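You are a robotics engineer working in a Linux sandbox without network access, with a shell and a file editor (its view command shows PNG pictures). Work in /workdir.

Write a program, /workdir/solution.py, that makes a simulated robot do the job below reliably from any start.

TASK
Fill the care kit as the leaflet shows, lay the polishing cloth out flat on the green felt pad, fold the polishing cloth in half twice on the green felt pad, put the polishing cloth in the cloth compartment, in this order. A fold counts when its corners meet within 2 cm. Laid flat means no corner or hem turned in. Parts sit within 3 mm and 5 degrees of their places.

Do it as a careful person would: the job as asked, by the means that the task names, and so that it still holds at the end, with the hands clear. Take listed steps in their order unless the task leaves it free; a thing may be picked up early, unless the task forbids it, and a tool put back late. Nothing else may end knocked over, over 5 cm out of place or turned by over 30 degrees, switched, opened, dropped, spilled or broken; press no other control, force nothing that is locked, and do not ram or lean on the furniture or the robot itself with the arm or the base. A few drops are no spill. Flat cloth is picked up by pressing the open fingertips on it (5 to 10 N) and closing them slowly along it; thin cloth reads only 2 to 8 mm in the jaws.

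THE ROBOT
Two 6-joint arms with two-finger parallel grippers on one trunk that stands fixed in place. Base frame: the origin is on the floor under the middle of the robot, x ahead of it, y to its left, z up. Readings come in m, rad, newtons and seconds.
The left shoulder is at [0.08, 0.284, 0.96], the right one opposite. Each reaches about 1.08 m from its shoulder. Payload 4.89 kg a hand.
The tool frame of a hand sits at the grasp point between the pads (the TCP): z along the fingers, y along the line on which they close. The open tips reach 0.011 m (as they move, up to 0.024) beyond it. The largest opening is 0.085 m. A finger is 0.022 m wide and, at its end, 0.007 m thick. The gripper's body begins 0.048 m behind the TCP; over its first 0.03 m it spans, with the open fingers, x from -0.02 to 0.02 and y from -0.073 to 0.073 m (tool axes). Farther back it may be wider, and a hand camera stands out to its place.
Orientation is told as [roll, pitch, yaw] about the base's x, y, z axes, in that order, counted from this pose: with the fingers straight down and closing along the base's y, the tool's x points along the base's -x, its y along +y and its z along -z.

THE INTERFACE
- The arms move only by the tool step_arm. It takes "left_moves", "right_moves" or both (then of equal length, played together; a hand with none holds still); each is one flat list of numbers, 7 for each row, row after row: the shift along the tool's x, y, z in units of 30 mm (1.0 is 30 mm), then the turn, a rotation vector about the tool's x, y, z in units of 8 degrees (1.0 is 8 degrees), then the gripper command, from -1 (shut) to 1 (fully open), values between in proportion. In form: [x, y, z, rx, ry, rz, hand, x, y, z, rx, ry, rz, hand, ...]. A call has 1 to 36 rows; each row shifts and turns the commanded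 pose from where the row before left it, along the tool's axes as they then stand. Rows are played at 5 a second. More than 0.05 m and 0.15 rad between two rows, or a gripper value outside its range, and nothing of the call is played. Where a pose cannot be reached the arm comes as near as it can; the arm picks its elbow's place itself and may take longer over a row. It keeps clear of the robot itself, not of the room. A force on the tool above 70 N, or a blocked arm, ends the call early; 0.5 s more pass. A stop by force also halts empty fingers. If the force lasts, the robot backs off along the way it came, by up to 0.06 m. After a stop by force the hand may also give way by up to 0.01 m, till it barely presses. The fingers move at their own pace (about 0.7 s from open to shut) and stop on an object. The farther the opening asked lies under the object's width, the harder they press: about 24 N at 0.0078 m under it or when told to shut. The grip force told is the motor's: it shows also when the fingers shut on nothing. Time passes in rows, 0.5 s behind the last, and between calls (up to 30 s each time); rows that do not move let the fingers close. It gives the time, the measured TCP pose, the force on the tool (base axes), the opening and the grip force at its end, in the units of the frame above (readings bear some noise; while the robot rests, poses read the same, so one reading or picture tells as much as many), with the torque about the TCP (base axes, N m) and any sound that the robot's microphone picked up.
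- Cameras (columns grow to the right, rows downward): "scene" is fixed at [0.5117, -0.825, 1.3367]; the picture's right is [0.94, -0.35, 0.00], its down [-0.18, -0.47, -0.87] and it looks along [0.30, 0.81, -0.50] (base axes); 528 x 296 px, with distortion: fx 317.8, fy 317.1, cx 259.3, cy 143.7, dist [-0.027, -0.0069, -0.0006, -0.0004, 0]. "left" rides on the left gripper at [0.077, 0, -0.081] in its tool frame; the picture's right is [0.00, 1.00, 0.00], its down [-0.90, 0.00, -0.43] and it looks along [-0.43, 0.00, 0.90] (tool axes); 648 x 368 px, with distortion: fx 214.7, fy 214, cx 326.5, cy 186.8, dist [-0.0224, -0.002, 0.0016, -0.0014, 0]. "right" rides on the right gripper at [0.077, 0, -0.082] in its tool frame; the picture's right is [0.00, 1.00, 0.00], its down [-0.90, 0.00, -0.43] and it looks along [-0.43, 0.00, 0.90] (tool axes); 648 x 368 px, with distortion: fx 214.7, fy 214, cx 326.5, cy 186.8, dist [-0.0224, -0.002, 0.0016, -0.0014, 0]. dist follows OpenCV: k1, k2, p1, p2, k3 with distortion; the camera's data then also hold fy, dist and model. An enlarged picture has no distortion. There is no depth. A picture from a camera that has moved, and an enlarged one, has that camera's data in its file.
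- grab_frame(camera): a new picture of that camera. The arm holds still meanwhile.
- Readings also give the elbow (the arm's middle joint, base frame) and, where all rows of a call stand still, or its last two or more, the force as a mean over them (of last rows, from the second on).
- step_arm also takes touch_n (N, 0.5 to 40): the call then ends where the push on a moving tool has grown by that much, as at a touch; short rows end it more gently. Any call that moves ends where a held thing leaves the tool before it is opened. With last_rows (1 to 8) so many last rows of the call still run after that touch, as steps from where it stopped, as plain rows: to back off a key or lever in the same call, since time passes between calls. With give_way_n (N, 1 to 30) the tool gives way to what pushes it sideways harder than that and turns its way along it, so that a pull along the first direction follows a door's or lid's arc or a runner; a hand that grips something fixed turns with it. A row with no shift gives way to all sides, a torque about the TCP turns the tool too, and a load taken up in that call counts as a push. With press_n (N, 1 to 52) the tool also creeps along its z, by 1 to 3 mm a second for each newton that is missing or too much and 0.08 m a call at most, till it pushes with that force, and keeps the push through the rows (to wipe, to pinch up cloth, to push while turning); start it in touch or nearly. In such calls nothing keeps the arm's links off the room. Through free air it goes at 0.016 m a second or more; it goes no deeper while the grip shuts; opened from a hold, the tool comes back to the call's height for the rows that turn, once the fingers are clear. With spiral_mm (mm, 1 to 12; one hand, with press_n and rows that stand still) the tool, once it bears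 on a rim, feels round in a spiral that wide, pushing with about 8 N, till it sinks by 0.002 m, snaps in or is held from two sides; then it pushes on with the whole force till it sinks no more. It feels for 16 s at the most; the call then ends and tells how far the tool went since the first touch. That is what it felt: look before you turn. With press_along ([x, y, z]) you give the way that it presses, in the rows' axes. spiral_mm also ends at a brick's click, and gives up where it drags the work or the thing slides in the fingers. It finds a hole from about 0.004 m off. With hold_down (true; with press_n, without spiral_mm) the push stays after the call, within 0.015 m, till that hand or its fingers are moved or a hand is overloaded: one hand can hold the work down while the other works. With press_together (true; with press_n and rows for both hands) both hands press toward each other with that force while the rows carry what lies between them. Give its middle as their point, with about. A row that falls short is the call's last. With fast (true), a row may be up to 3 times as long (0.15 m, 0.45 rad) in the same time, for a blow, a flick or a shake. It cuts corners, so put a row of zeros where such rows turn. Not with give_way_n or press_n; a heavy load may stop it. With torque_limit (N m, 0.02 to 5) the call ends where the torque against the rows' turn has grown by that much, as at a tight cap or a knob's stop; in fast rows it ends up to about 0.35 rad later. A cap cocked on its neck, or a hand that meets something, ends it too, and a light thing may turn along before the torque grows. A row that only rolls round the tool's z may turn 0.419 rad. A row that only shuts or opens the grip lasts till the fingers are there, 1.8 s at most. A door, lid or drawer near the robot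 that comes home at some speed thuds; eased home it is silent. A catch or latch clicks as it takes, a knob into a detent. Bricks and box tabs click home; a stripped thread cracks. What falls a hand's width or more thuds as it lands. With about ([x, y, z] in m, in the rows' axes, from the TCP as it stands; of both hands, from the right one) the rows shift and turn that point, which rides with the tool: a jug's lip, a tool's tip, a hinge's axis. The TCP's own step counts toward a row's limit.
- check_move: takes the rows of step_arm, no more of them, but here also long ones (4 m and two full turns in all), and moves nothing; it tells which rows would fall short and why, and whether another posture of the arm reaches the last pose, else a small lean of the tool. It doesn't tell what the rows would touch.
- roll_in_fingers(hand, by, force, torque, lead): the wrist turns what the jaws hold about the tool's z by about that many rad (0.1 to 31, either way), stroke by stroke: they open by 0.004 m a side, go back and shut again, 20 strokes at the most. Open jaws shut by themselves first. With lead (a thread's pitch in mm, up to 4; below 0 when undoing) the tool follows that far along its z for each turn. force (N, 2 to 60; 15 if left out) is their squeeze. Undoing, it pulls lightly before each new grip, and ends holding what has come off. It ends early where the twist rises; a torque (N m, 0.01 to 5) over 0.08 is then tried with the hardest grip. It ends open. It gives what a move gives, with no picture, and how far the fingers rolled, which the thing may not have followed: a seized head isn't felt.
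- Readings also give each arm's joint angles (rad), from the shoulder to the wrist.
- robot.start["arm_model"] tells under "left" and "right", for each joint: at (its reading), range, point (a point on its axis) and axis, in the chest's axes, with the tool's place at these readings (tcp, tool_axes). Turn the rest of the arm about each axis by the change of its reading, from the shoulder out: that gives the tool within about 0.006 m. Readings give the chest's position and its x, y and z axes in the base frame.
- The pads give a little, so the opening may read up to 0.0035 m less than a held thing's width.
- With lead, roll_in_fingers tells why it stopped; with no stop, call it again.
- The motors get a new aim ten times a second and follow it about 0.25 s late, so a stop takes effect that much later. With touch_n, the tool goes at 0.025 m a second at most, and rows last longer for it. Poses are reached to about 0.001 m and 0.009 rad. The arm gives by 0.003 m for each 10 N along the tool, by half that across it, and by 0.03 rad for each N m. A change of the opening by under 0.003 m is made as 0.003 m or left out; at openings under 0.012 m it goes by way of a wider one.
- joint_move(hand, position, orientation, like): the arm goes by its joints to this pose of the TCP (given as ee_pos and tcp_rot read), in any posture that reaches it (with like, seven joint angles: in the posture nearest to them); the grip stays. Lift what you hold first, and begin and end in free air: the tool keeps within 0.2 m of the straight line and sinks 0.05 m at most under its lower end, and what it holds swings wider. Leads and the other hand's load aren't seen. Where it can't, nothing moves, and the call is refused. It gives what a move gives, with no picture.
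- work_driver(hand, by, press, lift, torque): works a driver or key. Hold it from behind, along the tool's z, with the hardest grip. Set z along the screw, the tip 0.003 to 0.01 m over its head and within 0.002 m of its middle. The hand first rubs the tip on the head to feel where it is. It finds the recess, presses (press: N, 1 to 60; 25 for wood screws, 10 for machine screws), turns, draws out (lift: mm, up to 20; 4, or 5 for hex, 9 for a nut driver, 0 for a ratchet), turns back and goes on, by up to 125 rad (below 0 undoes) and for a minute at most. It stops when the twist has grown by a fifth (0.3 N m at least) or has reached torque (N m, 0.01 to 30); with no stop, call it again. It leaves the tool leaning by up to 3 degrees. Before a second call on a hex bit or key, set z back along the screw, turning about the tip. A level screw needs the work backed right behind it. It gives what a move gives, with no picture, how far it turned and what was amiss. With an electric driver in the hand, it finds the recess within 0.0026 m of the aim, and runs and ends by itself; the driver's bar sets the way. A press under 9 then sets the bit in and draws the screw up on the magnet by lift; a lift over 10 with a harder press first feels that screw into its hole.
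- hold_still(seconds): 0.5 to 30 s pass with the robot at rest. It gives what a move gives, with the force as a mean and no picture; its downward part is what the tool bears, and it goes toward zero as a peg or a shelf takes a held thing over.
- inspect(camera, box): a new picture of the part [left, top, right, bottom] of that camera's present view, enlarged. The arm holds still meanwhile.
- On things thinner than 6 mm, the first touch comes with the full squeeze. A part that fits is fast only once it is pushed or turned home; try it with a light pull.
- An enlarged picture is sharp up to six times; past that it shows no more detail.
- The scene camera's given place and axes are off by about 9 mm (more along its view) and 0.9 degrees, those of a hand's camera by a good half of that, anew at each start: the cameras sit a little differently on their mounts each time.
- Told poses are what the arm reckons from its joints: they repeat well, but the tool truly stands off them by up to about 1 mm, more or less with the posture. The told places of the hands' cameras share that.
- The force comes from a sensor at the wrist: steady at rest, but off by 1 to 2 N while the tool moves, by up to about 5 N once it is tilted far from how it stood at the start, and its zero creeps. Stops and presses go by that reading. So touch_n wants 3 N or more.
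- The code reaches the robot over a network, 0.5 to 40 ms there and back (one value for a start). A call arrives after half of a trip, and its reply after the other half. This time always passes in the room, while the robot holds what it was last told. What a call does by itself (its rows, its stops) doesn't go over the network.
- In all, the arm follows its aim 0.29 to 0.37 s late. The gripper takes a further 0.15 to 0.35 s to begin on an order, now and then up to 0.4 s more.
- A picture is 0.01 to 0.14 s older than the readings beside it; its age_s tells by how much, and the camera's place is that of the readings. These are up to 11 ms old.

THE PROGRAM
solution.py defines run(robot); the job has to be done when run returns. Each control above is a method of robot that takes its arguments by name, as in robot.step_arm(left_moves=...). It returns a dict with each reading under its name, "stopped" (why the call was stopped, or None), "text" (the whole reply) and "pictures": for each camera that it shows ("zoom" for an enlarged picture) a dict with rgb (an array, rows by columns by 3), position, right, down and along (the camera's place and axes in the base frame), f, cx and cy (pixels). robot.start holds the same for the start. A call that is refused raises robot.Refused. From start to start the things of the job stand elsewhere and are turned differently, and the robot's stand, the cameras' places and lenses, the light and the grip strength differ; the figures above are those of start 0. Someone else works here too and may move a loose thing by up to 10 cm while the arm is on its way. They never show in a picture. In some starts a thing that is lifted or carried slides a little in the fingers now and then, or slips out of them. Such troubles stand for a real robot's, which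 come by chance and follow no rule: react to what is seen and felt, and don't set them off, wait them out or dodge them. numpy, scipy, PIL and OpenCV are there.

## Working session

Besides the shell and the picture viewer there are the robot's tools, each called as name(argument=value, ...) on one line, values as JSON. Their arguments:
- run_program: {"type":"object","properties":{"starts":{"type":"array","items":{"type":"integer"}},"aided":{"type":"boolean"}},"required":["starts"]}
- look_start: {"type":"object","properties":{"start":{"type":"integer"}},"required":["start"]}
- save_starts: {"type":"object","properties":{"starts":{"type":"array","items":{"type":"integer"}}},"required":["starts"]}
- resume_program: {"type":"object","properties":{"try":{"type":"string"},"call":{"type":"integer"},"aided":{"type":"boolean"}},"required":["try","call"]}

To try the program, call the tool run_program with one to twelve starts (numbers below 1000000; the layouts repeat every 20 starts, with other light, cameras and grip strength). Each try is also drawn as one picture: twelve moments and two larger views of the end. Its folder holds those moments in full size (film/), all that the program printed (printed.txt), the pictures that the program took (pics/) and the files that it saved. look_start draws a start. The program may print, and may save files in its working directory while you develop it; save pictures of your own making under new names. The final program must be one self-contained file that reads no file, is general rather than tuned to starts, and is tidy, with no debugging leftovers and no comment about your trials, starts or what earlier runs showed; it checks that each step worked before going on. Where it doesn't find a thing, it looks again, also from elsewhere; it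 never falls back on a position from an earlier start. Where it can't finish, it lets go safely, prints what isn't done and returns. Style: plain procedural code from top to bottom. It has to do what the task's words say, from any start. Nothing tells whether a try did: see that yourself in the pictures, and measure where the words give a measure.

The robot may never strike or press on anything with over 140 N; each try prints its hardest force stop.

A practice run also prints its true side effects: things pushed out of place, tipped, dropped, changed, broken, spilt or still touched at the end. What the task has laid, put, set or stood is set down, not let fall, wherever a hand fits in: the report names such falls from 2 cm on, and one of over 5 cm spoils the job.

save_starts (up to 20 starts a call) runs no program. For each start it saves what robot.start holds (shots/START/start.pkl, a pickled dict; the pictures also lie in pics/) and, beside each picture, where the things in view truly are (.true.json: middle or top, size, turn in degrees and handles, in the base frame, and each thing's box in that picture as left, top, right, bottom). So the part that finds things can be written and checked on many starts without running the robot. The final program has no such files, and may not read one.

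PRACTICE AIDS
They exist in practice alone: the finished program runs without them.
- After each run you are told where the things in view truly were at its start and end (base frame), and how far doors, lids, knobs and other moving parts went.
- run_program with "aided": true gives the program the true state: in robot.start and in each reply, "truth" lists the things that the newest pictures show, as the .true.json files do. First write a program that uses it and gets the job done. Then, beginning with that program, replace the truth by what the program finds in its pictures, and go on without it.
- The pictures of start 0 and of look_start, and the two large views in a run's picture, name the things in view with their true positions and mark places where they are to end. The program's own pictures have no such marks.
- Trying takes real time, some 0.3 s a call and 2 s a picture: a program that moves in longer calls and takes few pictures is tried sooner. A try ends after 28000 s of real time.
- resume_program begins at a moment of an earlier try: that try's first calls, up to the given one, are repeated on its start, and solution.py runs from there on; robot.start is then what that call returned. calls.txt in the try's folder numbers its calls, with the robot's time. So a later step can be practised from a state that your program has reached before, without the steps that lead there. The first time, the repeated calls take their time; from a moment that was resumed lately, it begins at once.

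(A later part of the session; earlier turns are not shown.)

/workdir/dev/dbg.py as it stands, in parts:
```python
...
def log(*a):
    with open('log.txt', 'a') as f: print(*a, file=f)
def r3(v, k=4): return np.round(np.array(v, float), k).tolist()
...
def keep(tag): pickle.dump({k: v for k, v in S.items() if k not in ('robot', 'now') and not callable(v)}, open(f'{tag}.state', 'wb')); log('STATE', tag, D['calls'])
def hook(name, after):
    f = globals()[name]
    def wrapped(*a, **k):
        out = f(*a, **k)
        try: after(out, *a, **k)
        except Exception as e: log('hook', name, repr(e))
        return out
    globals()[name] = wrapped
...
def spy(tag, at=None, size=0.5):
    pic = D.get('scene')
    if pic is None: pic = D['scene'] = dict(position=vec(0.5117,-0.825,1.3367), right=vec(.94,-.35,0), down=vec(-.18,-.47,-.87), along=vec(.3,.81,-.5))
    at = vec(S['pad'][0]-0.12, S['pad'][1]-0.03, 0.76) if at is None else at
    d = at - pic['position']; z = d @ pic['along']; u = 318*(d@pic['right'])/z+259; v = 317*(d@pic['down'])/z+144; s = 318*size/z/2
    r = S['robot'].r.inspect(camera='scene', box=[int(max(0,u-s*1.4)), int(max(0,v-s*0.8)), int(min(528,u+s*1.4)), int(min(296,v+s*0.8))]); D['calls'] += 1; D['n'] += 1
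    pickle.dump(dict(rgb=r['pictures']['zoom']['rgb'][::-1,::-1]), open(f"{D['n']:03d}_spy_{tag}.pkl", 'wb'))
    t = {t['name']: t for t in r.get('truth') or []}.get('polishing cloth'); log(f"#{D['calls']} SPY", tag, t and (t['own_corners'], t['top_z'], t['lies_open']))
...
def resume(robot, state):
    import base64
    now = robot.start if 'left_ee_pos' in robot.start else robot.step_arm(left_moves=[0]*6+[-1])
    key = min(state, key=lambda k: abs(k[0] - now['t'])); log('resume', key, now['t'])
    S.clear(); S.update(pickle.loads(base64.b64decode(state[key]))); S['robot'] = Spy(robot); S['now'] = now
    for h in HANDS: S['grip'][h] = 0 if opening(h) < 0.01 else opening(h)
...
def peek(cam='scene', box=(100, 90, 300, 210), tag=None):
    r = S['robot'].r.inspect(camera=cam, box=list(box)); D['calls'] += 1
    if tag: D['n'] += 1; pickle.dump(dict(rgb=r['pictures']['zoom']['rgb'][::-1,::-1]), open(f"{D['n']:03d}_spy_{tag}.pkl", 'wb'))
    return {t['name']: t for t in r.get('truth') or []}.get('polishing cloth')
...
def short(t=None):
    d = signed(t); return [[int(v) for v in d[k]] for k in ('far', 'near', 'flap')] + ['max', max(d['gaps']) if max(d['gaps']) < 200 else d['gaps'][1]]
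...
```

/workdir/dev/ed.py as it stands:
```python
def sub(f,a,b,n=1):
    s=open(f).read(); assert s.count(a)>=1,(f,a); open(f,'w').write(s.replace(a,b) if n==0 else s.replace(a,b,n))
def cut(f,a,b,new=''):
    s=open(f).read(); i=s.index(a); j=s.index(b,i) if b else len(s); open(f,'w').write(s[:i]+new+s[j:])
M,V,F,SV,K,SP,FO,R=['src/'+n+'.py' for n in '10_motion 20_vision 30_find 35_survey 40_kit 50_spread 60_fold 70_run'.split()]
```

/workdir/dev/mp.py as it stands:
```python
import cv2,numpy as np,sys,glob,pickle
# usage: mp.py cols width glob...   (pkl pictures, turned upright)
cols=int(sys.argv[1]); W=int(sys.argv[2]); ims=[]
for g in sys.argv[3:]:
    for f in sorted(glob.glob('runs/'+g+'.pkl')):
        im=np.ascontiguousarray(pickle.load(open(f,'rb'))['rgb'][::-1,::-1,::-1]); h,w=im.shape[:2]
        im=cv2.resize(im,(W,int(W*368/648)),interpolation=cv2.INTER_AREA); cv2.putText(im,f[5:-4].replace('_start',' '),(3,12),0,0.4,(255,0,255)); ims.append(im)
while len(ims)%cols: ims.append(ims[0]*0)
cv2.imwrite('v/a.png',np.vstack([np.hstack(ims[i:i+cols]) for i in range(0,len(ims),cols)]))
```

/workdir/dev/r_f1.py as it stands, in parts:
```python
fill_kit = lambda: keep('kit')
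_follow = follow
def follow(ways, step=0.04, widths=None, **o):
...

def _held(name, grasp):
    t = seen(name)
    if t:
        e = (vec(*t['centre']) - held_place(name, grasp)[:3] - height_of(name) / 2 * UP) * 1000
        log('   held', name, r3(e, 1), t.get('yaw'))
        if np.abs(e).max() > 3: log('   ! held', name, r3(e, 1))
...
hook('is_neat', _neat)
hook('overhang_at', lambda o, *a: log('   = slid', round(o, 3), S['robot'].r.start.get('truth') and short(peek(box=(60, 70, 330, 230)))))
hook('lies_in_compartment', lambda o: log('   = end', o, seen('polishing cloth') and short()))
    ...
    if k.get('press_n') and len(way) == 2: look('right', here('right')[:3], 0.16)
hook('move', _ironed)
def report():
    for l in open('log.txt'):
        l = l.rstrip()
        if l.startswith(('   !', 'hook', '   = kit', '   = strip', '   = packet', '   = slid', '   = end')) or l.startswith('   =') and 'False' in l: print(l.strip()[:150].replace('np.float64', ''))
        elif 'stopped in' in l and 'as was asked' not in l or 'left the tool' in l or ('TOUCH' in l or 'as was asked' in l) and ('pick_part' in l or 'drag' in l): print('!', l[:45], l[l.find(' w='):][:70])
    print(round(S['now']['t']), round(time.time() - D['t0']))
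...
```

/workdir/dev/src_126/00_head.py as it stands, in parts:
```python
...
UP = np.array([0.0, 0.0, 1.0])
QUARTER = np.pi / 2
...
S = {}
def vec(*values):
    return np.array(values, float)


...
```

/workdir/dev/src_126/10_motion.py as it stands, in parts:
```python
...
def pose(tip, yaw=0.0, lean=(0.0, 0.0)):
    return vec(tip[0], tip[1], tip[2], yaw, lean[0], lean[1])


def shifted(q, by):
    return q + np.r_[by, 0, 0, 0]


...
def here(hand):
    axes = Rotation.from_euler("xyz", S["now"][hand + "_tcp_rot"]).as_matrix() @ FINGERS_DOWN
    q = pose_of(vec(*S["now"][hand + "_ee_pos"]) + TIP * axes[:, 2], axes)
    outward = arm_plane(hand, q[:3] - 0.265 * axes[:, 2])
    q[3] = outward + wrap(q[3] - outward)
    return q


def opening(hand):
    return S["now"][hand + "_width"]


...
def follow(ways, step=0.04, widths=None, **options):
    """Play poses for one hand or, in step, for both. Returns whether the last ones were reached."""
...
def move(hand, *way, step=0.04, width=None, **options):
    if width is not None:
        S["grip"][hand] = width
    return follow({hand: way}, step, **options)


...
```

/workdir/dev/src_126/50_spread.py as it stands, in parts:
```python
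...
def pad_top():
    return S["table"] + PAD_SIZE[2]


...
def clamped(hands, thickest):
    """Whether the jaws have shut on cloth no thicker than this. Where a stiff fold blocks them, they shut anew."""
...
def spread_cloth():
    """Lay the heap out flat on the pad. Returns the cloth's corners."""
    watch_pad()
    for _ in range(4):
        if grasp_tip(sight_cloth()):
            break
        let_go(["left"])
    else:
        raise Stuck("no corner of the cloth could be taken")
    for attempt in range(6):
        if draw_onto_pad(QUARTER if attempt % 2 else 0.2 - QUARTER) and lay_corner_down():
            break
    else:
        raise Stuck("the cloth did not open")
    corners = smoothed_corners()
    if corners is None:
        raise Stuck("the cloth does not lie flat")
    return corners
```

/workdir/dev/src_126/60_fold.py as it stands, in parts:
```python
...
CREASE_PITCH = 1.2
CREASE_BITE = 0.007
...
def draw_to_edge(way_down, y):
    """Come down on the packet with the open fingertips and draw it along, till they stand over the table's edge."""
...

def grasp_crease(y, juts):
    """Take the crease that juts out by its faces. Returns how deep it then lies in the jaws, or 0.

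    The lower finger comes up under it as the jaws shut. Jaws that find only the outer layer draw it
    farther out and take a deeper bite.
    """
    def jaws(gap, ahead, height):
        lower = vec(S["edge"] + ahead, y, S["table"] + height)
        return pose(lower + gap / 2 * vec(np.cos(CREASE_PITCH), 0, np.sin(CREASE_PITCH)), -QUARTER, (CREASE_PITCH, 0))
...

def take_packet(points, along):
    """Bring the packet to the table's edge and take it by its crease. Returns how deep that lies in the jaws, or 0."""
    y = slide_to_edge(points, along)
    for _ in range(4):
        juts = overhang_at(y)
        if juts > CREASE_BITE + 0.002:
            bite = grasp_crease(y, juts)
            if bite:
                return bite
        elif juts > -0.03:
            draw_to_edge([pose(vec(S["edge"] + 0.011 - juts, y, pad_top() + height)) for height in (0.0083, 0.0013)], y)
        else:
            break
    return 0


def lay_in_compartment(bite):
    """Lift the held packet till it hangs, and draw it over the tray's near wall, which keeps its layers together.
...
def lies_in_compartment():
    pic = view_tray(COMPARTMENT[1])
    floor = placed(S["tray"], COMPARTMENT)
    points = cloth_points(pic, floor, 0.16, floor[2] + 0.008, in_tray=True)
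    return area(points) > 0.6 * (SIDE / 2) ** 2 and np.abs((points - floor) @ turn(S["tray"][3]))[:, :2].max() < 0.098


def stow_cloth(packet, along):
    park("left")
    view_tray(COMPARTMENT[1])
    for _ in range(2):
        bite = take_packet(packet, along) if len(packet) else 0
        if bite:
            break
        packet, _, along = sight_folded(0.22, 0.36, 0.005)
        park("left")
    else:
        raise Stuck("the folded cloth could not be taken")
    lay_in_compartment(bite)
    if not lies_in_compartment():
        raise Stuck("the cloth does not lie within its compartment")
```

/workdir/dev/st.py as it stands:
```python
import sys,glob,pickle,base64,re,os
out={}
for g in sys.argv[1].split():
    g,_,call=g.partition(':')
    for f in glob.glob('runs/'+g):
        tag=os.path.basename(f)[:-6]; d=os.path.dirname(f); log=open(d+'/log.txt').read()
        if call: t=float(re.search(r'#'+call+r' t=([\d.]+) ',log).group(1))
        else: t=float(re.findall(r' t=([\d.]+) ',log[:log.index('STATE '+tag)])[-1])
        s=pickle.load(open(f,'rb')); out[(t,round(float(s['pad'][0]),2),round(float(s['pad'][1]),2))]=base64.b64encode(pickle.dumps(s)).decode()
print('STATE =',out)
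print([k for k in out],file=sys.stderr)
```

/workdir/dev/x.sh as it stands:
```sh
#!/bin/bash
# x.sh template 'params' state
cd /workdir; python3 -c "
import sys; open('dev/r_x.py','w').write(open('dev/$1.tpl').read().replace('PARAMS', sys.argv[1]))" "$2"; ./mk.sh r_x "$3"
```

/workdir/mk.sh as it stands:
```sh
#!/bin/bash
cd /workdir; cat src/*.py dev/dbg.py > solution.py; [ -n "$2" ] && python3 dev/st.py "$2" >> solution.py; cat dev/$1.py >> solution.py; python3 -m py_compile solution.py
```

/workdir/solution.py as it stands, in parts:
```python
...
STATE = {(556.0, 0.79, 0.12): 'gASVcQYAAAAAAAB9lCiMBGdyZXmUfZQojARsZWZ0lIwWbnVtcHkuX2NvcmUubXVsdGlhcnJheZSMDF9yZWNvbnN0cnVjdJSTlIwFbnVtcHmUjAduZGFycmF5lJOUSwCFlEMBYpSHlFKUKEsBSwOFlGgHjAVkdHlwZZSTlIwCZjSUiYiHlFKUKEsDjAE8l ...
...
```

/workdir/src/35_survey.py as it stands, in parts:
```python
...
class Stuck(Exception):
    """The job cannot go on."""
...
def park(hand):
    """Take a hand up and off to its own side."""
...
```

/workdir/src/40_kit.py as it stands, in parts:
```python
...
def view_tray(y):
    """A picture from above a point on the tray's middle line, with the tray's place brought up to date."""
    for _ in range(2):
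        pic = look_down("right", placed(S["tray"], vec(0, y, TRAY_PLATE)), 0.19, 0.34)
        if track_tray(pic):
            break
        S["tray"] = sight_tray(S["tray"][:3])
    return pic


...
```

```bash
cd /workdir; python3 dev/mp.py 3 440 '132_start437/0*'; cut -c1-200 runs/132_start437/log.txt | grep -v 'PIC\|SPY' | tail -22
```

```text
resume (695.5, 0.79, 0.12) 695.5
#3 t=697.4 work_jaws r q=[0.5964, 0.108, 0.7372, -1.573, 1.192, -0.0026] F=[-3.8, 0.3, -1.8] w=0.0481  
#6 t=698.7  r q=[0.5882, 0.108, 0.7404, -1.563, 1.567, 0.0091] F=[-4.4, 0.1, -2.2] w=0.0481  
#7 t=702.3  l q=[0.6512, 0.1172, 0.7598, -1.569, -0.005, 0.002] F=[-0.3, 0.2, 0.1] w=0.0  
#8 t=703.8  l q=[0.6522, 0.1181, 0.7459, -1.578, 0.003, -0.002] F=[-0.6, 0.3, 0.6] w=0.0  
#9 t=704.8  l q=[0.652, 0.118, 0.7452, -1.578, 0.003, -0.002] F=[-1.8, 0.0, 6.6] w=0.0  
#12 t=707.1 work_jaws r q=[0.589, 0.1076, 0.7418, -1.568, 1.574, -0.0019] F=[-4.4, -0.4, 0.8] w=0.0033  
#15 t=708.6  l q=[0.6721, 0.1683, 0.8433, -1.569, 0.0, -0.002] F=[-0.4, -0.4, -0.2] w=0.0  
#18 t=710.4 work_jaws r q=[0.5879, 0.1077, 0.7399, -1.578, 1.569, -0.0034] F=[-4.3, 0.4, -2.0] w=0.0488  
#21 t=711.8  r q=[0.5978, 0.1085, 0.7386, -1.5706, 1.197, -0.0024] F=[-3.7, 0.3, -2.4] w=0.0488  
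#22 t=713.3  l q=[0.6518, 0.1186, 0.7597, -1.569, -0.002, 0.002] F=[0.1, 0.3, 0.6] w=0.0  
#23 t=714.7  l q=[0.6525, 0.1173, 0.746, -1.569, 0.0, 0.0] F=[-0.2, 0.2, 0.7] w=0.0  
#24 t=715.7  l q=[0.6525, 0.1175, 0.7453, -1.569, 0.0, 0.0] F=[-1.3, -0.1, 5.8] w=0.0  
#27 t=718.0 work_jaws r q=[0.5883, 0.108, 0.7418, -1.569, 1.199, 0.0022] F=[-3.2, 0.3, -2.1] w=0.0096  
#28 t=719.5 clamped/set_grip r q=[0.5882, 0.1079, 0.7419, -1.569, 1.199, 0.0022] F=[-3.6, 0.4, -2.0] w=0.0155  
#29 t=720.9 clamped/set_grip r q=[0.5882, 0.1076, 0.7411, -1.569, 1.201, 0.0022] F=[-3.1, 0.4, -1.7] w=0.0092  
#30 t=722.1 clamped/set_grip r q=[0.588, 0.1076, 0.7412, -1.569, 1.201, 0.0022] F=[-3.2, 0.5, -1.9] w=0.0152  
#31 t=724.2 clamped/set_grip r q=[0.5878, 0.1076, 0.7413, -1.569, 1.201, 0.0022] F=[-3.5, 0.7, -1.8] w=0.0092  
#32 t=725.7 clamped/set_grip r q=[0.5884, 0.1075, 0.7415, -1.569, 1.201, 0.0022] F=[-3.8, 0.3, -2.1] w=0.0152  
#33 t=727.1 clamped/set_grip r q=[0.5891, 0.1074, 0.7433, -1.5724, 1.206, 0.0007] F=[-1.6, 0.1, 1.5] w=0.003  
#36 t=728.6  l q=[0.6717, 0.1687, 0.8429, -1.569, 0.0, -0.002] F=[-0.1, -0.4, -0.4] w=0.0  
```

View /workdir/v/a.png

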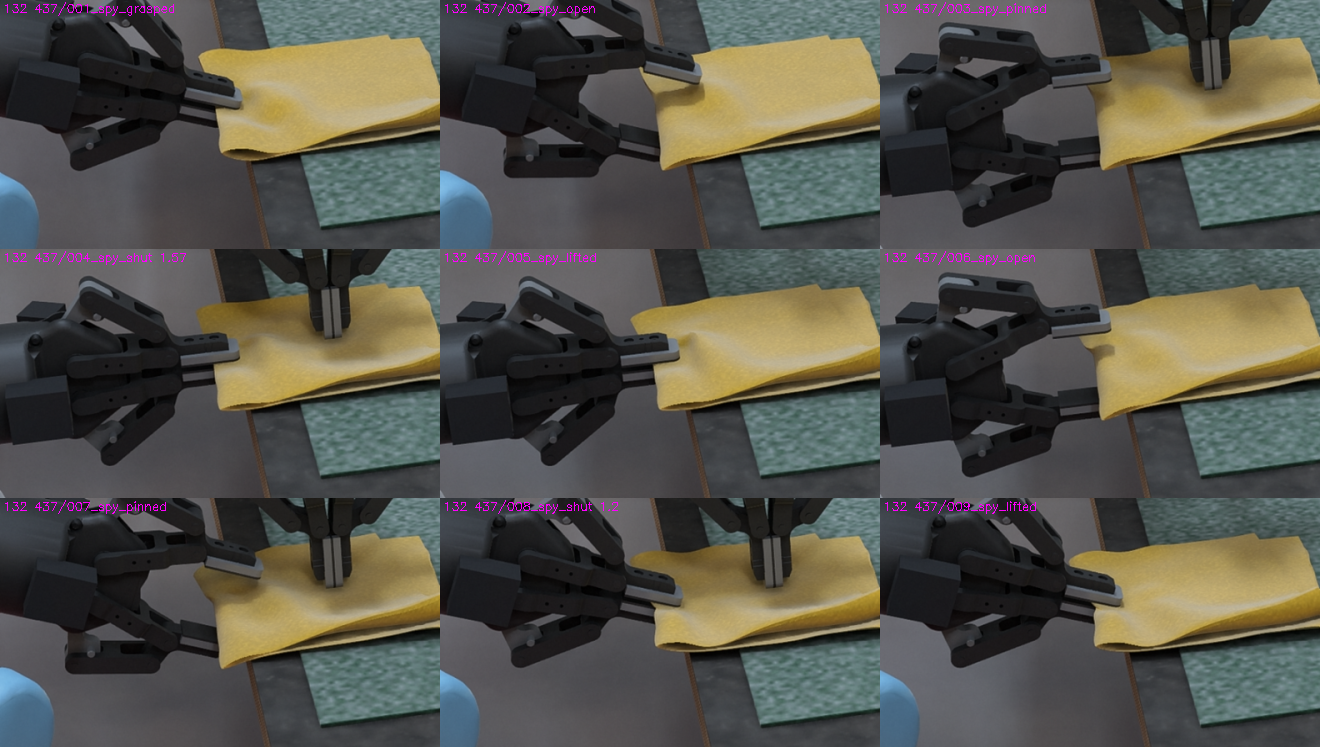

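```bash
cd /workdir && cat > dev/gr.py <<'EOF'
import sys,glob,re
rows=[]
for d in sorted(glob.glob('runs/1[0-9][0-9]_start*')):
    if int(d[5:8])<int(sys.argv[1]): continue
    try: L=open(d+'/log.txt').read().split('\n')
    except Exception: continue
    def last(t):
        x=[l for l in L if l.startswith('   = '+t)]; return x[-1] if x else None
    v=lambda l:[int(x) for x in re.findall(r'-?\d+',l[l.find('[['):])] if l and '[[' in l else None
    e,sl=v(last('end')),v(last('slid'))
    if not e or not sl: continue
    i=L.index(last('slid')); ws=[re.search(r' w=([\d.]+)',l).group(1)[2:] for l in L[i:] if ' r q=' in l and ('work_jaws' in l or 'clamped' in l)]
    lay=[re.search(r' w=([\d.]+)',l).group(1)[4:] for l in L[i:] if 'lay_in' in l and ' r q=' in l]
    rows.append((-e[3]-sl[3], d[5:].replace('_start',':'), last('slid').split()[2], sl[3:5], e[3:5], e[-1], ' '.join(ws), lay[:1]))
for r in sorted(rows): print(*r)
EOF
python3 dev/gr.py 113
```

```text
-1 117:348 0.014 [10, -4] [-9, -4] 15 0032 ['32']
-1 124:407 0.013 [10, -5] [-9, -5] 15 0044 ['4']
-1 124:418 0.011 [7, -2] [-6, -3] 10 0033 ['33']
0 122:361 0.013 [7, -1] [-7, -2] 19 0028 ['25']
0 127:441 0.014 [10, -11] [-10, -5] 12 0032 ['29']
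1 122:354 0.015 [6, -5] [-7, -5] 12 0027 ['27']
1 122:357 0.012 [8, -3] [-9, -4] 14 0028 ['28']
1 122:360 0.009 [5, -5] [-6, -7] 11 004 ['36']
1 122:362 0.014 [8, -4] [-9, -6] 20 0032 ['27']
1 123:385 0.011 [7, 1] [-8, -1] 11 0033 ['29']
1 124:416 0.011 [8, -5] [-9, -5] 15 0036 ['36']
1 126:423 0.013 [7, 0] [-8, -2] 14 0028 ['24']
1 127:432 0.016 [8, -1] [-9, -3] 12 0032 ['29']
1 127:440 0.011 [7, -2] [-8, -4] 21 0043 ['4']
2 117:349 0.015 [12, -3] [-14, -4] 19 0031 ['28']
2 122:358 0.012 [6, 3] [-8, 0] 11 0029 ['29']
2 122:359 0.017 [7, -2] [-9, -4] 14 0035 ['32']
2 123:402 0.009 [6, -6] [-8, -4] 13 0023 0485 0026 ['26']
2 126:422 0.014 [5, 0] [-7, -4] 15 0028 ['25']
2 126:424 0.012 [5, 0] [-7, -1] 11 0031 ['31']
2 126:429 0.01 [5, 0] [-7, -5] 14 0032 ['32']
2 127:439 0.01 [4, -1] [-6, -1] 10 0027 ['27']
3 122:351 0.012 [6, -2] [-9, -6] 14 0032 ['29']
3 123:365 0.011 [5, -3] [-8, -3] 11 0032 ['32']
3 123:372 0.01 [4, -1] [-7, -4] 11 0032 ['29']
3 123:382 0.013 [6, 2] [-9, -2] 13 0032 ['29']
3 123:392 0.012 [6, -2] [-9, -8] 14 0029 ['29']
3 123:401 0.009 [5, 2] [-8, -4] 14 0025 ['25']
3 124:406 0.011 [6, -3] [-9, -7] 15 0028 ['28']
3 124:410 0.011 [5, -2] [-8, -6] 14 0032 ['32']
3 126:428 0.013 [7, -5] [-10, -8] 16 0028 ['28']
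3 127:434 0.01 [4, 1] [-7, 0] 11 0029 ['24']
4 117:343 0.015 [8, -5] [-12, -7] 16 0029 ['29']
4 117:345 0.016 [6, -2] [-10, -5] 12 0028 ['28']
4 117:346 0.015 [11, -6] [-15, -8] 20 0029 ['29']
4 123:379 0.011 [5, -2] [-9, -4] 16 0024 048 0041 ['36']
4 124:403 0.012 [4, -4] [-8, -5] 12 0044 ['44']
4 126:419 0.011 [6, -5] [-10, -9] 16 0043 ['4']
4 126:425 0.013 [4, 3] [-8, -1] 13 0028 ['28']
4 127:442 0.01 [3, -3] [-7, -6] 15 0044 ['39']
5 117:347 0.013 [6, -4] [-11, -8] 19 0041 ['31']
5 123:369 0.01 [3, -2] [-8, -5] 11 0028 ['28']
5 124:404 0.013 [4, -1] [-9, -4] 13 0032 ['29']
5 126:427 0.012 [4, -1] [-9, -5] 14 0028 ['28']
5 127:431 0.012 [4, -1] [-9, -5] 12 0024 048 0036 ['31']
5 127:435 0.012 [6, -2] [-11, -6] 14 0029 ['29']
6 122:352 0.015 [29, -11] [-35, -15] 49 0027 ['24']
6 124:408 0.014 [3, -2] [-9, -7] 13 0027 ['25']
6 124:411 0.013 [2, -3] [-8, -6] 11 0031 ['27']
6 126:426 0.01 [3, -1] [-9, -6] 14 0032 ['29']
6 127:438 0.016 [7, -5] [-13, -12] 23 0037 ['31']
7 123:370 0.011 [4, 0] [-11, -6] 13 0027 ['24']
7 123:397 0.011 [6, -2] [-13, -6] 15 0023 0488 0026 ['26']
7 127:433 0.016 [3, 26] [-10, 21] 27 0032 ['23']
8 123:389 0.016 [4, -2] [-12, -7] 16 0029 ['23']
8 126:430 0.012 [3, -2] [-11, -8] 17 0032 ['32']
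8 127:436 0.013 [5, -2] [-13, -3] 14 0026 ['26']
9 117:342 0.011 [7, 3] [-16, -1] 16 0032 ['29']
10 122:356 0.013 [11, 2] [-21, -9] 24 0024 0477 004 ['35']
13 116:322 0.02 [30, -6] [-43, -17] 47 0022 0479 004 ['36']
15 115:339 0.02 [27, -9] [-42, -14] 64 0023 0476 0047 ['43']
16 124:413 0.015 [-2, -1] [-14, 4] 21 0101 0158 0058 ['61']
28 127:437 0.011 [9, -3] [-37, -24] 52 0037 ['3']
39 117:353 0.014 [7, -1] [-46, -24] 52 0028 ['24']
41 117:344 0.012 [3, -2] [-44, -34] 56 0036 ['32']
65 117:352 0.01 [9, -4] [-74, -7] 76 0035 ['32']
```

```bash
cd /workdir && cp -r src dev/src_132
python3 - <<'EOF'
exec(open('dev/ed.py').read())
cut(FO,'def grasp_crease','def take_packet','''def pin_packet(y):
    """Smooth the packet's top layer away from the crease with the left fingertips, and hold it down."""
    way_down = [pose(vec(S["edge"] + behind, y + 0.005, pad_top() + height), -QUARTER)
                for behind, height in ((0.03, 0.018), (0.04, 0.007), (0.045, 0.0045))]
    move("left", shifted(way_down[0], vec(0.03, 0.05, 0.08)), way_down[0], width=0)
    move("left", *way_down[1:], step=0.004)
    move("left", here("left"), here("left"), press_n=4)


def unpin_packet():
    move("left", shifted(here("left"), 0.025 * UP), shifted(here("left"), vec(0.04, 0.06, 0.1)))


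def grasp_crease(y, juts):
    """Take the crease that juts out by its faces. Returns how deep it then lies in the jaws, or 0.

    The lower finger comes up under it as the jaws shut, while the other hand keeps the top layer from
    being drawn in. Jaws that find only the outer layer draw it farther out and take a deeper bite.
    """
    def jaws(gap, ahead, height):
        lower = vec(S["edge"] + ahead, y, S["table"] + height)
        return pose(lower + gap / 2 * vec(np.cos(CREASE_PITCH), 0, np.sin(CREASE_PITCH)), -QUARTER, (CREASE_PITCH, 0))

    def work_jaws(stages, ahead):
        follow({"right": [jaws(gap, ahead, height) for gap, height in stages]}, 0.02, [gap for gap, _ in stages])

    ahead = min(CREASE_BITE - juts, -0.003)
    way_in = [pose(vec(S["edge"] - 0.04, y, S["table"] + 0.09), -QUARTER, (0.8, 0))]
    way_in += [jaws(0.048, ahead - back, -0.022) for back in (0.04, 0.016, 0)]
    closing = [(0.048, -0.022), (0.04, -0.014), (0.032, -0.007), (0.024, -0.002), (0.016, 0), (0.008, 0.001)]
    if move("right", *way_in[:3], step=0.025, width=0.048):
        for drawn_out in (0, 0.015):
            pin_packet(y)
            move("right", way_in[-1])
            work_jaws(closing[1:] + [(0, 0.003)] * 3, ahead)
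            shut = clamped(["right"], 0.007)
            unpin_packet()
            if not shut:
                break
            if drawn_out or opening("right") > S["two layers"] + 0.00055:
                return juts + ahead + drawn_out
            move("right", jaws(0, ahead - 0.015, 0.003), step=0.005)
            work_jaws(closing[::-1], ahead - 0.015)
    move("right", *way_in[::-1], step=0.025, width=0.048)
    return 0


''')
sub(FO,'''        raise Stuck("the folded cloth could not be taken")
    lay_in_compartment(bite)''','''        raise Stuck("the folded cloth could not be taken")
    park("left")
    lay_in_compartment(bite)''')
EOF
grep -n -A12 'def park\|def clamped' src/*.py | cut -d- -f3- | head -50
cat > dev/x28.tpl <<'EOF'

P = dict(pics=True); P.update(PARAMS); globals().update(P)
def st(tag):
    q = here('right'); t = peek(box=(100, 60, 400, 230)); c = np.array(t['own_corners'])[S['order']]
    print(tag, 'w', opening('right'), 'FL', S['now']['left_wrist_force'], r3(here('left')), short(t), t['top_z'], S['now']['stopped'], np.round(np.linalg.norm(c - q[:3], axis=1) * 1000).tolist())
    if pics: spy(tag, vec(S['edge'] + 0.02, Y, 0.78), 0.2)
def run(robot):
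    global CREASE_PITCH, Y
    resume(robot, STATE); S['two layers'] = 0.0019
    q = here("right"); Y = q[1]
    st('grasped')
    ahead = q[0] - S['edge']
    def jaws(gap, ahead, height):
        lower = vec(S["edge"] + ahead, Y, S["table"] + height)
        return pose(lower + gap / 2 * vec(np.cos(CREASE_PITCH), 0, np.sin(CREASE_PITCH)), -QUARTER, (CREASE_PITCH, 0))
    def work_jaws(stages, ahead):
        follow({"right": [jaws(gap, ahead, height) for gap, height in stages]}, 0.02, [gap for gap, _ in stages])
    closing = [(0.048, -0.022), (0.04, -0.014), (0.032, -0.007), (0.024, -0.002), (0.016, 0), (0.008, 0.001)]
    work_jaws(closing[::-1], ahead); move('right', jaws(0.048, ahead - 0.04, -0.022)); st('open')
    hook('pin_packet', lambda *a: st('pinned')); hook('clamped', lambda *a: st('shut')); hook('unpin_packet', lambda *a: st('unpinned'))
    bite = grasp_crease(Y, CREASE_BITE - ahead); print(bite)
    park('left'); lay_in_compartment(bite); print(lies_in_compartment(), short())
EOF
dev/x.sh x28 'dict()' '127_start438/packet.state:305 127_start437/packet.state:405'
```

```text
src/35_survey.py:20:def park(hand):
    """Take a hand up and off to its own side."""
    q = here(hand)
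    high = max(q[2], S["table"] + 0.2)
    side = S["pad"][1] + (0.36 if hand == "left" else -0.5)
    rest = pose(vec(S["edge"], side, S["table"] + 0.25))
    if not move(hand, reachable(hand, at_height(q, high), q[3]), rest, step=0.048):
        move(hand, rest, step=0.048)


def sight_pad():
    pic = prepared(S["robot"].start["pictures"]["left"], "left", here("left"), opening("left"))
    for y, lean in ((0.2, (0, 0)), (0.3, (0.3, -0.3)), (0.4, (0.3, 0.3))):

src/50_spread.py:60:def clamped(hands, thickest):
    """Whether the jaws have shut on cloth no thicker than this. Where a stiff fold blocks them, they shut anew."""
    for _ in range(3):
        blocked = [hand for hand in hands if opening(hand) >= thickest]
        if blocked:
            set_grip(blocked, max(opening(hand) for hand in blocked) + 0.006)
            set_grip(blocked, 0)
    return all(0.0007 < opening(hand) < thickest for hand in hands)


def grasp_tip(heap):
    """Take the raised corner of the heap by its faces, with the left hand."""
    outward, pitch = heading(np.radians(-139)), np.radians(38)
[(556.0, 0.79, 0.12), (695.5, 0.79, 0.12)]
```

resume_program(try="127_start437", call=405, aided=true)

```text
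start 437: the program ran to its end; ended at 746 s after 33 calls; force stops 0; side effects: none; picture: runs/133_start437/film.png
truly, at the start (base frame, m): cork block middle [0.655, -0.197, 0.755], turned -14.0 degrees; wax tin middle [0.714, -0.103, 0.756], turned -92.0 degrees; wax brush middle [0.707, -0.319, 0.77], turned -62.0 degrees; oil bottle middle [0.804, -0.503, 0.786], turned -67.0 degrees; yellow wax stick middle [0.721, -0.475, 0.771], turned 27.0 degrees; red wax stick middle [0.723, -0.231, 0.771], turned 25.0 degrees; black wax stick middle [0.733, -0.437, 0.771], turned 5.0 degrees; polishing cloth middle [0.811, 0.411, 0.756], its own corners [[0.724, 0.419, 0.741], [0.728, 0.344, 0.75], [0.901, 0.428, 0.741], [0.826, 0.523, 0.741]], 31% lying open; green felt pad top [0.795, 0.115, 0.743], turned -90.0 degrees; cloth compartment top [0.862, -0.2, 0.746], turned -90.0 degrees
truly, at the end (base frame, m): cork block middle [0.833, -0.337, 0.761], turned -90.0 degrees; wax tin middle [0.92, -0.34, 0.761], turned 97.0 degrees; wax brush middle [0.922, -0.405, 0.776], turned -62.0 degrees; oil bottle middle [0.866, -0.403, 0.792], turned -57.0 degrees; yellow wax stick middle [0.786, -0.382, 0.777], turned 1.0 degrees; red wax stick middle [0.785, -0.419, 0.777], turned 24.0 degrees; black wax stick middle [0.818, -0.401, 0.777], turned -12.0 degrees; polishing cloth middle [0.648, 0.103, 0.744], its own corners [[0.723, 0.172, 0.745], [0.723, 0.162, 0.744], [0.701, 0.18, 0.748], [0.723, 0.171, 0.747]], 27% lying open; green felt pad top [0.795, 0.115, 0.743], turned -90.0 degrees; cloth compartment top [0.864, -0.199, 0.746], turned -91.0 degrees; care kit tray middle [0.863, -0.269, 0.757], turned -91.0 degrees; leaflet middle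 [1.168, -0.146, 0.873], turned -92.0 degrees
grasped w 0.0037 FL [-0.2, 0.3, 0.0] [0.5915, 0.4761, 0.9878, 0.002, 0.002, 0.0] [[0, 10, 1], [20, -9, -1], [-11, 8, 3], 'max', 28] 0.764 None [149.0, 148.0, 135.0, 145.0]
open w 0.0481 FL [-0.5, 0.3, -0.3] [0.5916, 0.4762, 0.9877, 0.002, 0.002, 0.0] [[0, 10, 1], [22, -9, -1], [-11, 8, 3], 'max', 29] 0.764 None [178.0, 178.0, 161.0, 175.0]
pinned w 0.0481 FL [-1.7, 0.2, 4.6] [0.6369, 0.1134, 0.7455, -1.571, 0.002, 0.003] [[0, 10, 1], [22, -9, -1], [-11, 8, 3], 'max', 29] 0.764 None [156.0, 156.0, 140.0, 152.0]
shut w 0.0096 FL [-1.7, 0.5, 4.5] [0.6369, 0.1134, 0.7455, -1.571, 0.002, 0.003] [[0, 10, 1], [22, -9, -1], [-11, 8, 3], 'max', 29] 0.764 None [149.0, 149.0, 134.0, 145.0]
unpinned w 0.0096 FL [-0.1, -0.4, -0.1] [0.6771, 0.174, 0.8428, -1.571, 0.0, 0.002] [[0, 10, 1], [22, -9, -1], [-11, 8, 3], 'max', 29] 0.765 None [149.0, 149.0, 134.0, 145.0]
0
False [[0, 10, 1], [22, -9, -1], [-11, 8, 3], 'max', 29]
```

```bash
cd /workdir; python3 dev/mp.py 3 440 '133_start437/0*'; cut -c1-200 runs/133_start437/log.txt | grep -v 'PIC\|SPY' | tail -22
```

```text
#7 t=700.8 grasp_crease r q=[0.5812, 0.1082, 0.7384, -1.5686, 1.197, 0.0] F=[-4.0, 0.6, -1.8] w=0.0481  
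#8 t=704.4 grasp_crease/pin_packet l q=[0.6217, 0.1123, 0.7588, -1.571, -0.002, -0.003] F=[0.0, -0.4, 0.3] w=0.0  
#9 t=706.2 grasp_crease/pin_packet l q=[0.6365, 0.1134, 0.7467, -1.571, 0.0, 0.003] F=[-0.6, -0.2, 0.0] w=0.0  
#10 t=707.3 grasp_crease/pin_packet l q=[0.6369, 0.1134, 0.7455, -1.571, 0.002, 0.003] F=[-1.7, 0.2, 4.6] w=0.0  
#13 t=708.2 grasp_crease r q=[0.5971, 0.1079, 0.7385, -1.5696, 1.199, -0.0012] F=[-3.8, 0.7, -2.3] w=0.0481  
#14 t=711.1 grasp_crease/work_jaws r q=[0.5889, 0.1079, 0.7419, -1.5711, 1.199, 0.0036] F=[-1.9, 0.2, -2.0] w=0.01  
#15 t=712.3 clamped/set_grip r q=[0.5888, 0.1079, 0.742, -1.5711, 1.199, 0.0036] F=[-3.1, 0.3, -1.8] w=0.0159  
#16 t=714.8 clamped/set_grip r q=[0.5885, 0.1079, 0.7416, -1.5711, 1.199, 0.0036] F=[-3.5, 0.4, -2.1] w=0.0096  
#17 t=716.0 clamped/set_grip r q=[0.5884, 0.1079, 0.7417, -1.5711, 1.199, 0.0036] F=[-3.5, 0.5, -1.9] w=0.0155  
#18 t=717.5 clamped/set_grip r q=[0.5885, 0.1078, 0.7417, -1.5711, 1.199, 0.0036] F=[-3.6, 0.5, -2.0] w=0.0096  
#19 t=718.7 clamped/set_grip r q=[0.5884, 0.1078, 0.7417, -1.5711, 1.199, 0.0036] F=[-3.5, 0.6, -1.9] w=0.0155  
#20 t=720.2 clamped/set_grip r q=[0.5884, 0.1078, 0.7418, -1.5711, 1.199, 0.0036] F=[-3.6, 0.5, -2.0] w=0.0096  
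#23 t=721.6 grasp_crease/unpin_packet l q=[0.6771, 0.174, 0.8428, -1.571, 0.0, 0.002] F=[-0.1, -0.4, -0.1] w=0.0  
#26 t=723.7 grasp_crease r q=[0.5518, 0.1076, 0.8281, -1.5723, 0.805, -0.0057] F=[-2.3, 0.6, -2.1] w=0.0488  
#27 t=727.2 park l q=[0.5922, 0.4767, 0.9893, -0.004, 0.005, -0.0] F=[0.0, -1.0, -0.2] w=0.0  
#28 t=733.6 lay_in_compartment r q=[0.6943, -0.1972, 0.9241, -1.588, 0.501, -0.0045] F=[-1.6, 0.3, -1.3] w=0.0488  
#29 t=736.5 lay_in_compartment r q=[0.7847, -0.1985, 0.8653, -1.58, 0.3939, -0.0088] F=[-1.4, 0.3, -1.0] w=0.0488  
#30 t=739.7 lay_in_compartment r q=[0.9298, -0.1999, 0.7627, -1.5828, 0.199, -0.0044] F=[-2.8, -0.1, 0.3] w=0.0485  
#31 t=742.8 lay_in_compartment r q=[0.9379, -0.2002, 0.8626, -1.5828, 0.199, -0.0044] F=[-0.5, 0.3, -0.6] w=0.0226  
#32 t=746.0 view_tray/look_down r q=[0.875, -0.1998, 0.9287, 0.003, 0.004, 0.007] F=[0.0, -0.5, 0.1] w=0.0  
   tray True [0.8635, -0.2698, 0.7385, -0.012] [('care kit tray', [0.863, -0.269, 0.757], -91.0)]
   cloth ([[0.723, 0.172, 0.745], [0.723, 0.162, 0.744], [0.701, 0.18, 0.748], [0.723, 0.171, 0.747]], 0.764, 0.27) [2, 9, 10, 24, 24, 29]
```

View /workdir/v/a.png

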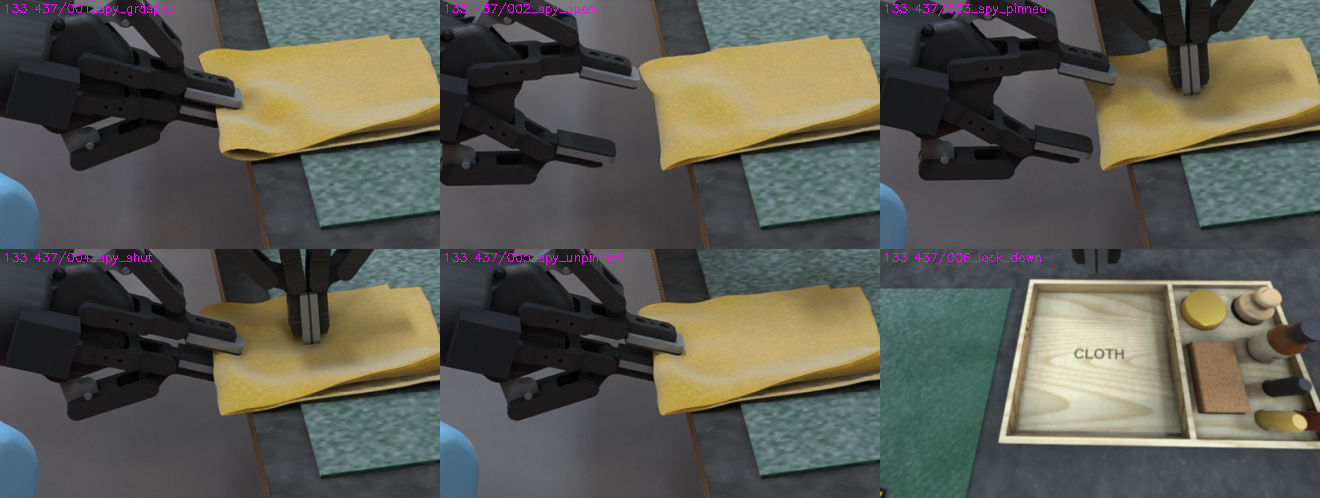

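```bash
cd /workdir && python3 - <<'EOF'
exec(open('dev/ed.py').read())
sub(FO,'''            bite = grasp_crease(y, juts)
            if bite:
                return bite
        elif juts > -0.03:
            draw_to_edge([pose(vec(S["edge"] + 0.011 - juts, y, pad_top() + height)) for height in (0.0083, 0.0013)], y)
        else:
            break
''','''            return grasp_crease(y, juts)
        if juts < -0.03:
            break
        draw_to_edge([pose(vec(S["edge"] + 0.011 - juts, y, pad_top() + height)) for height in (0.0083, 0.0013)], y)
''')
sub(FO,'''    for _ in range(2):
        bite = take_packet''','''    for _ in range(4):
        bite = take_packet''')
s=open('dev/r_f1.py').read()
s="fill_kit = lambda: keep('kit')\n"+s[s.index('def _held'):]
s=s.replace("def report():","""hook('unpin_packet', lambda *a: log('   = slidx', opening('right'), short(peek(box=(60, 70, 330, 230)))))
def report():""").replace("'   = slidx'","'   = unpin'").replace("'   = slid', ","'   = slid', '   = unpin', ")
s=s.replace("hook('move', _ironed)\n","")
open('dev/r_c.py','w').write(s)
EOF
./mk.sh r_c
```

```text
(no output)
```

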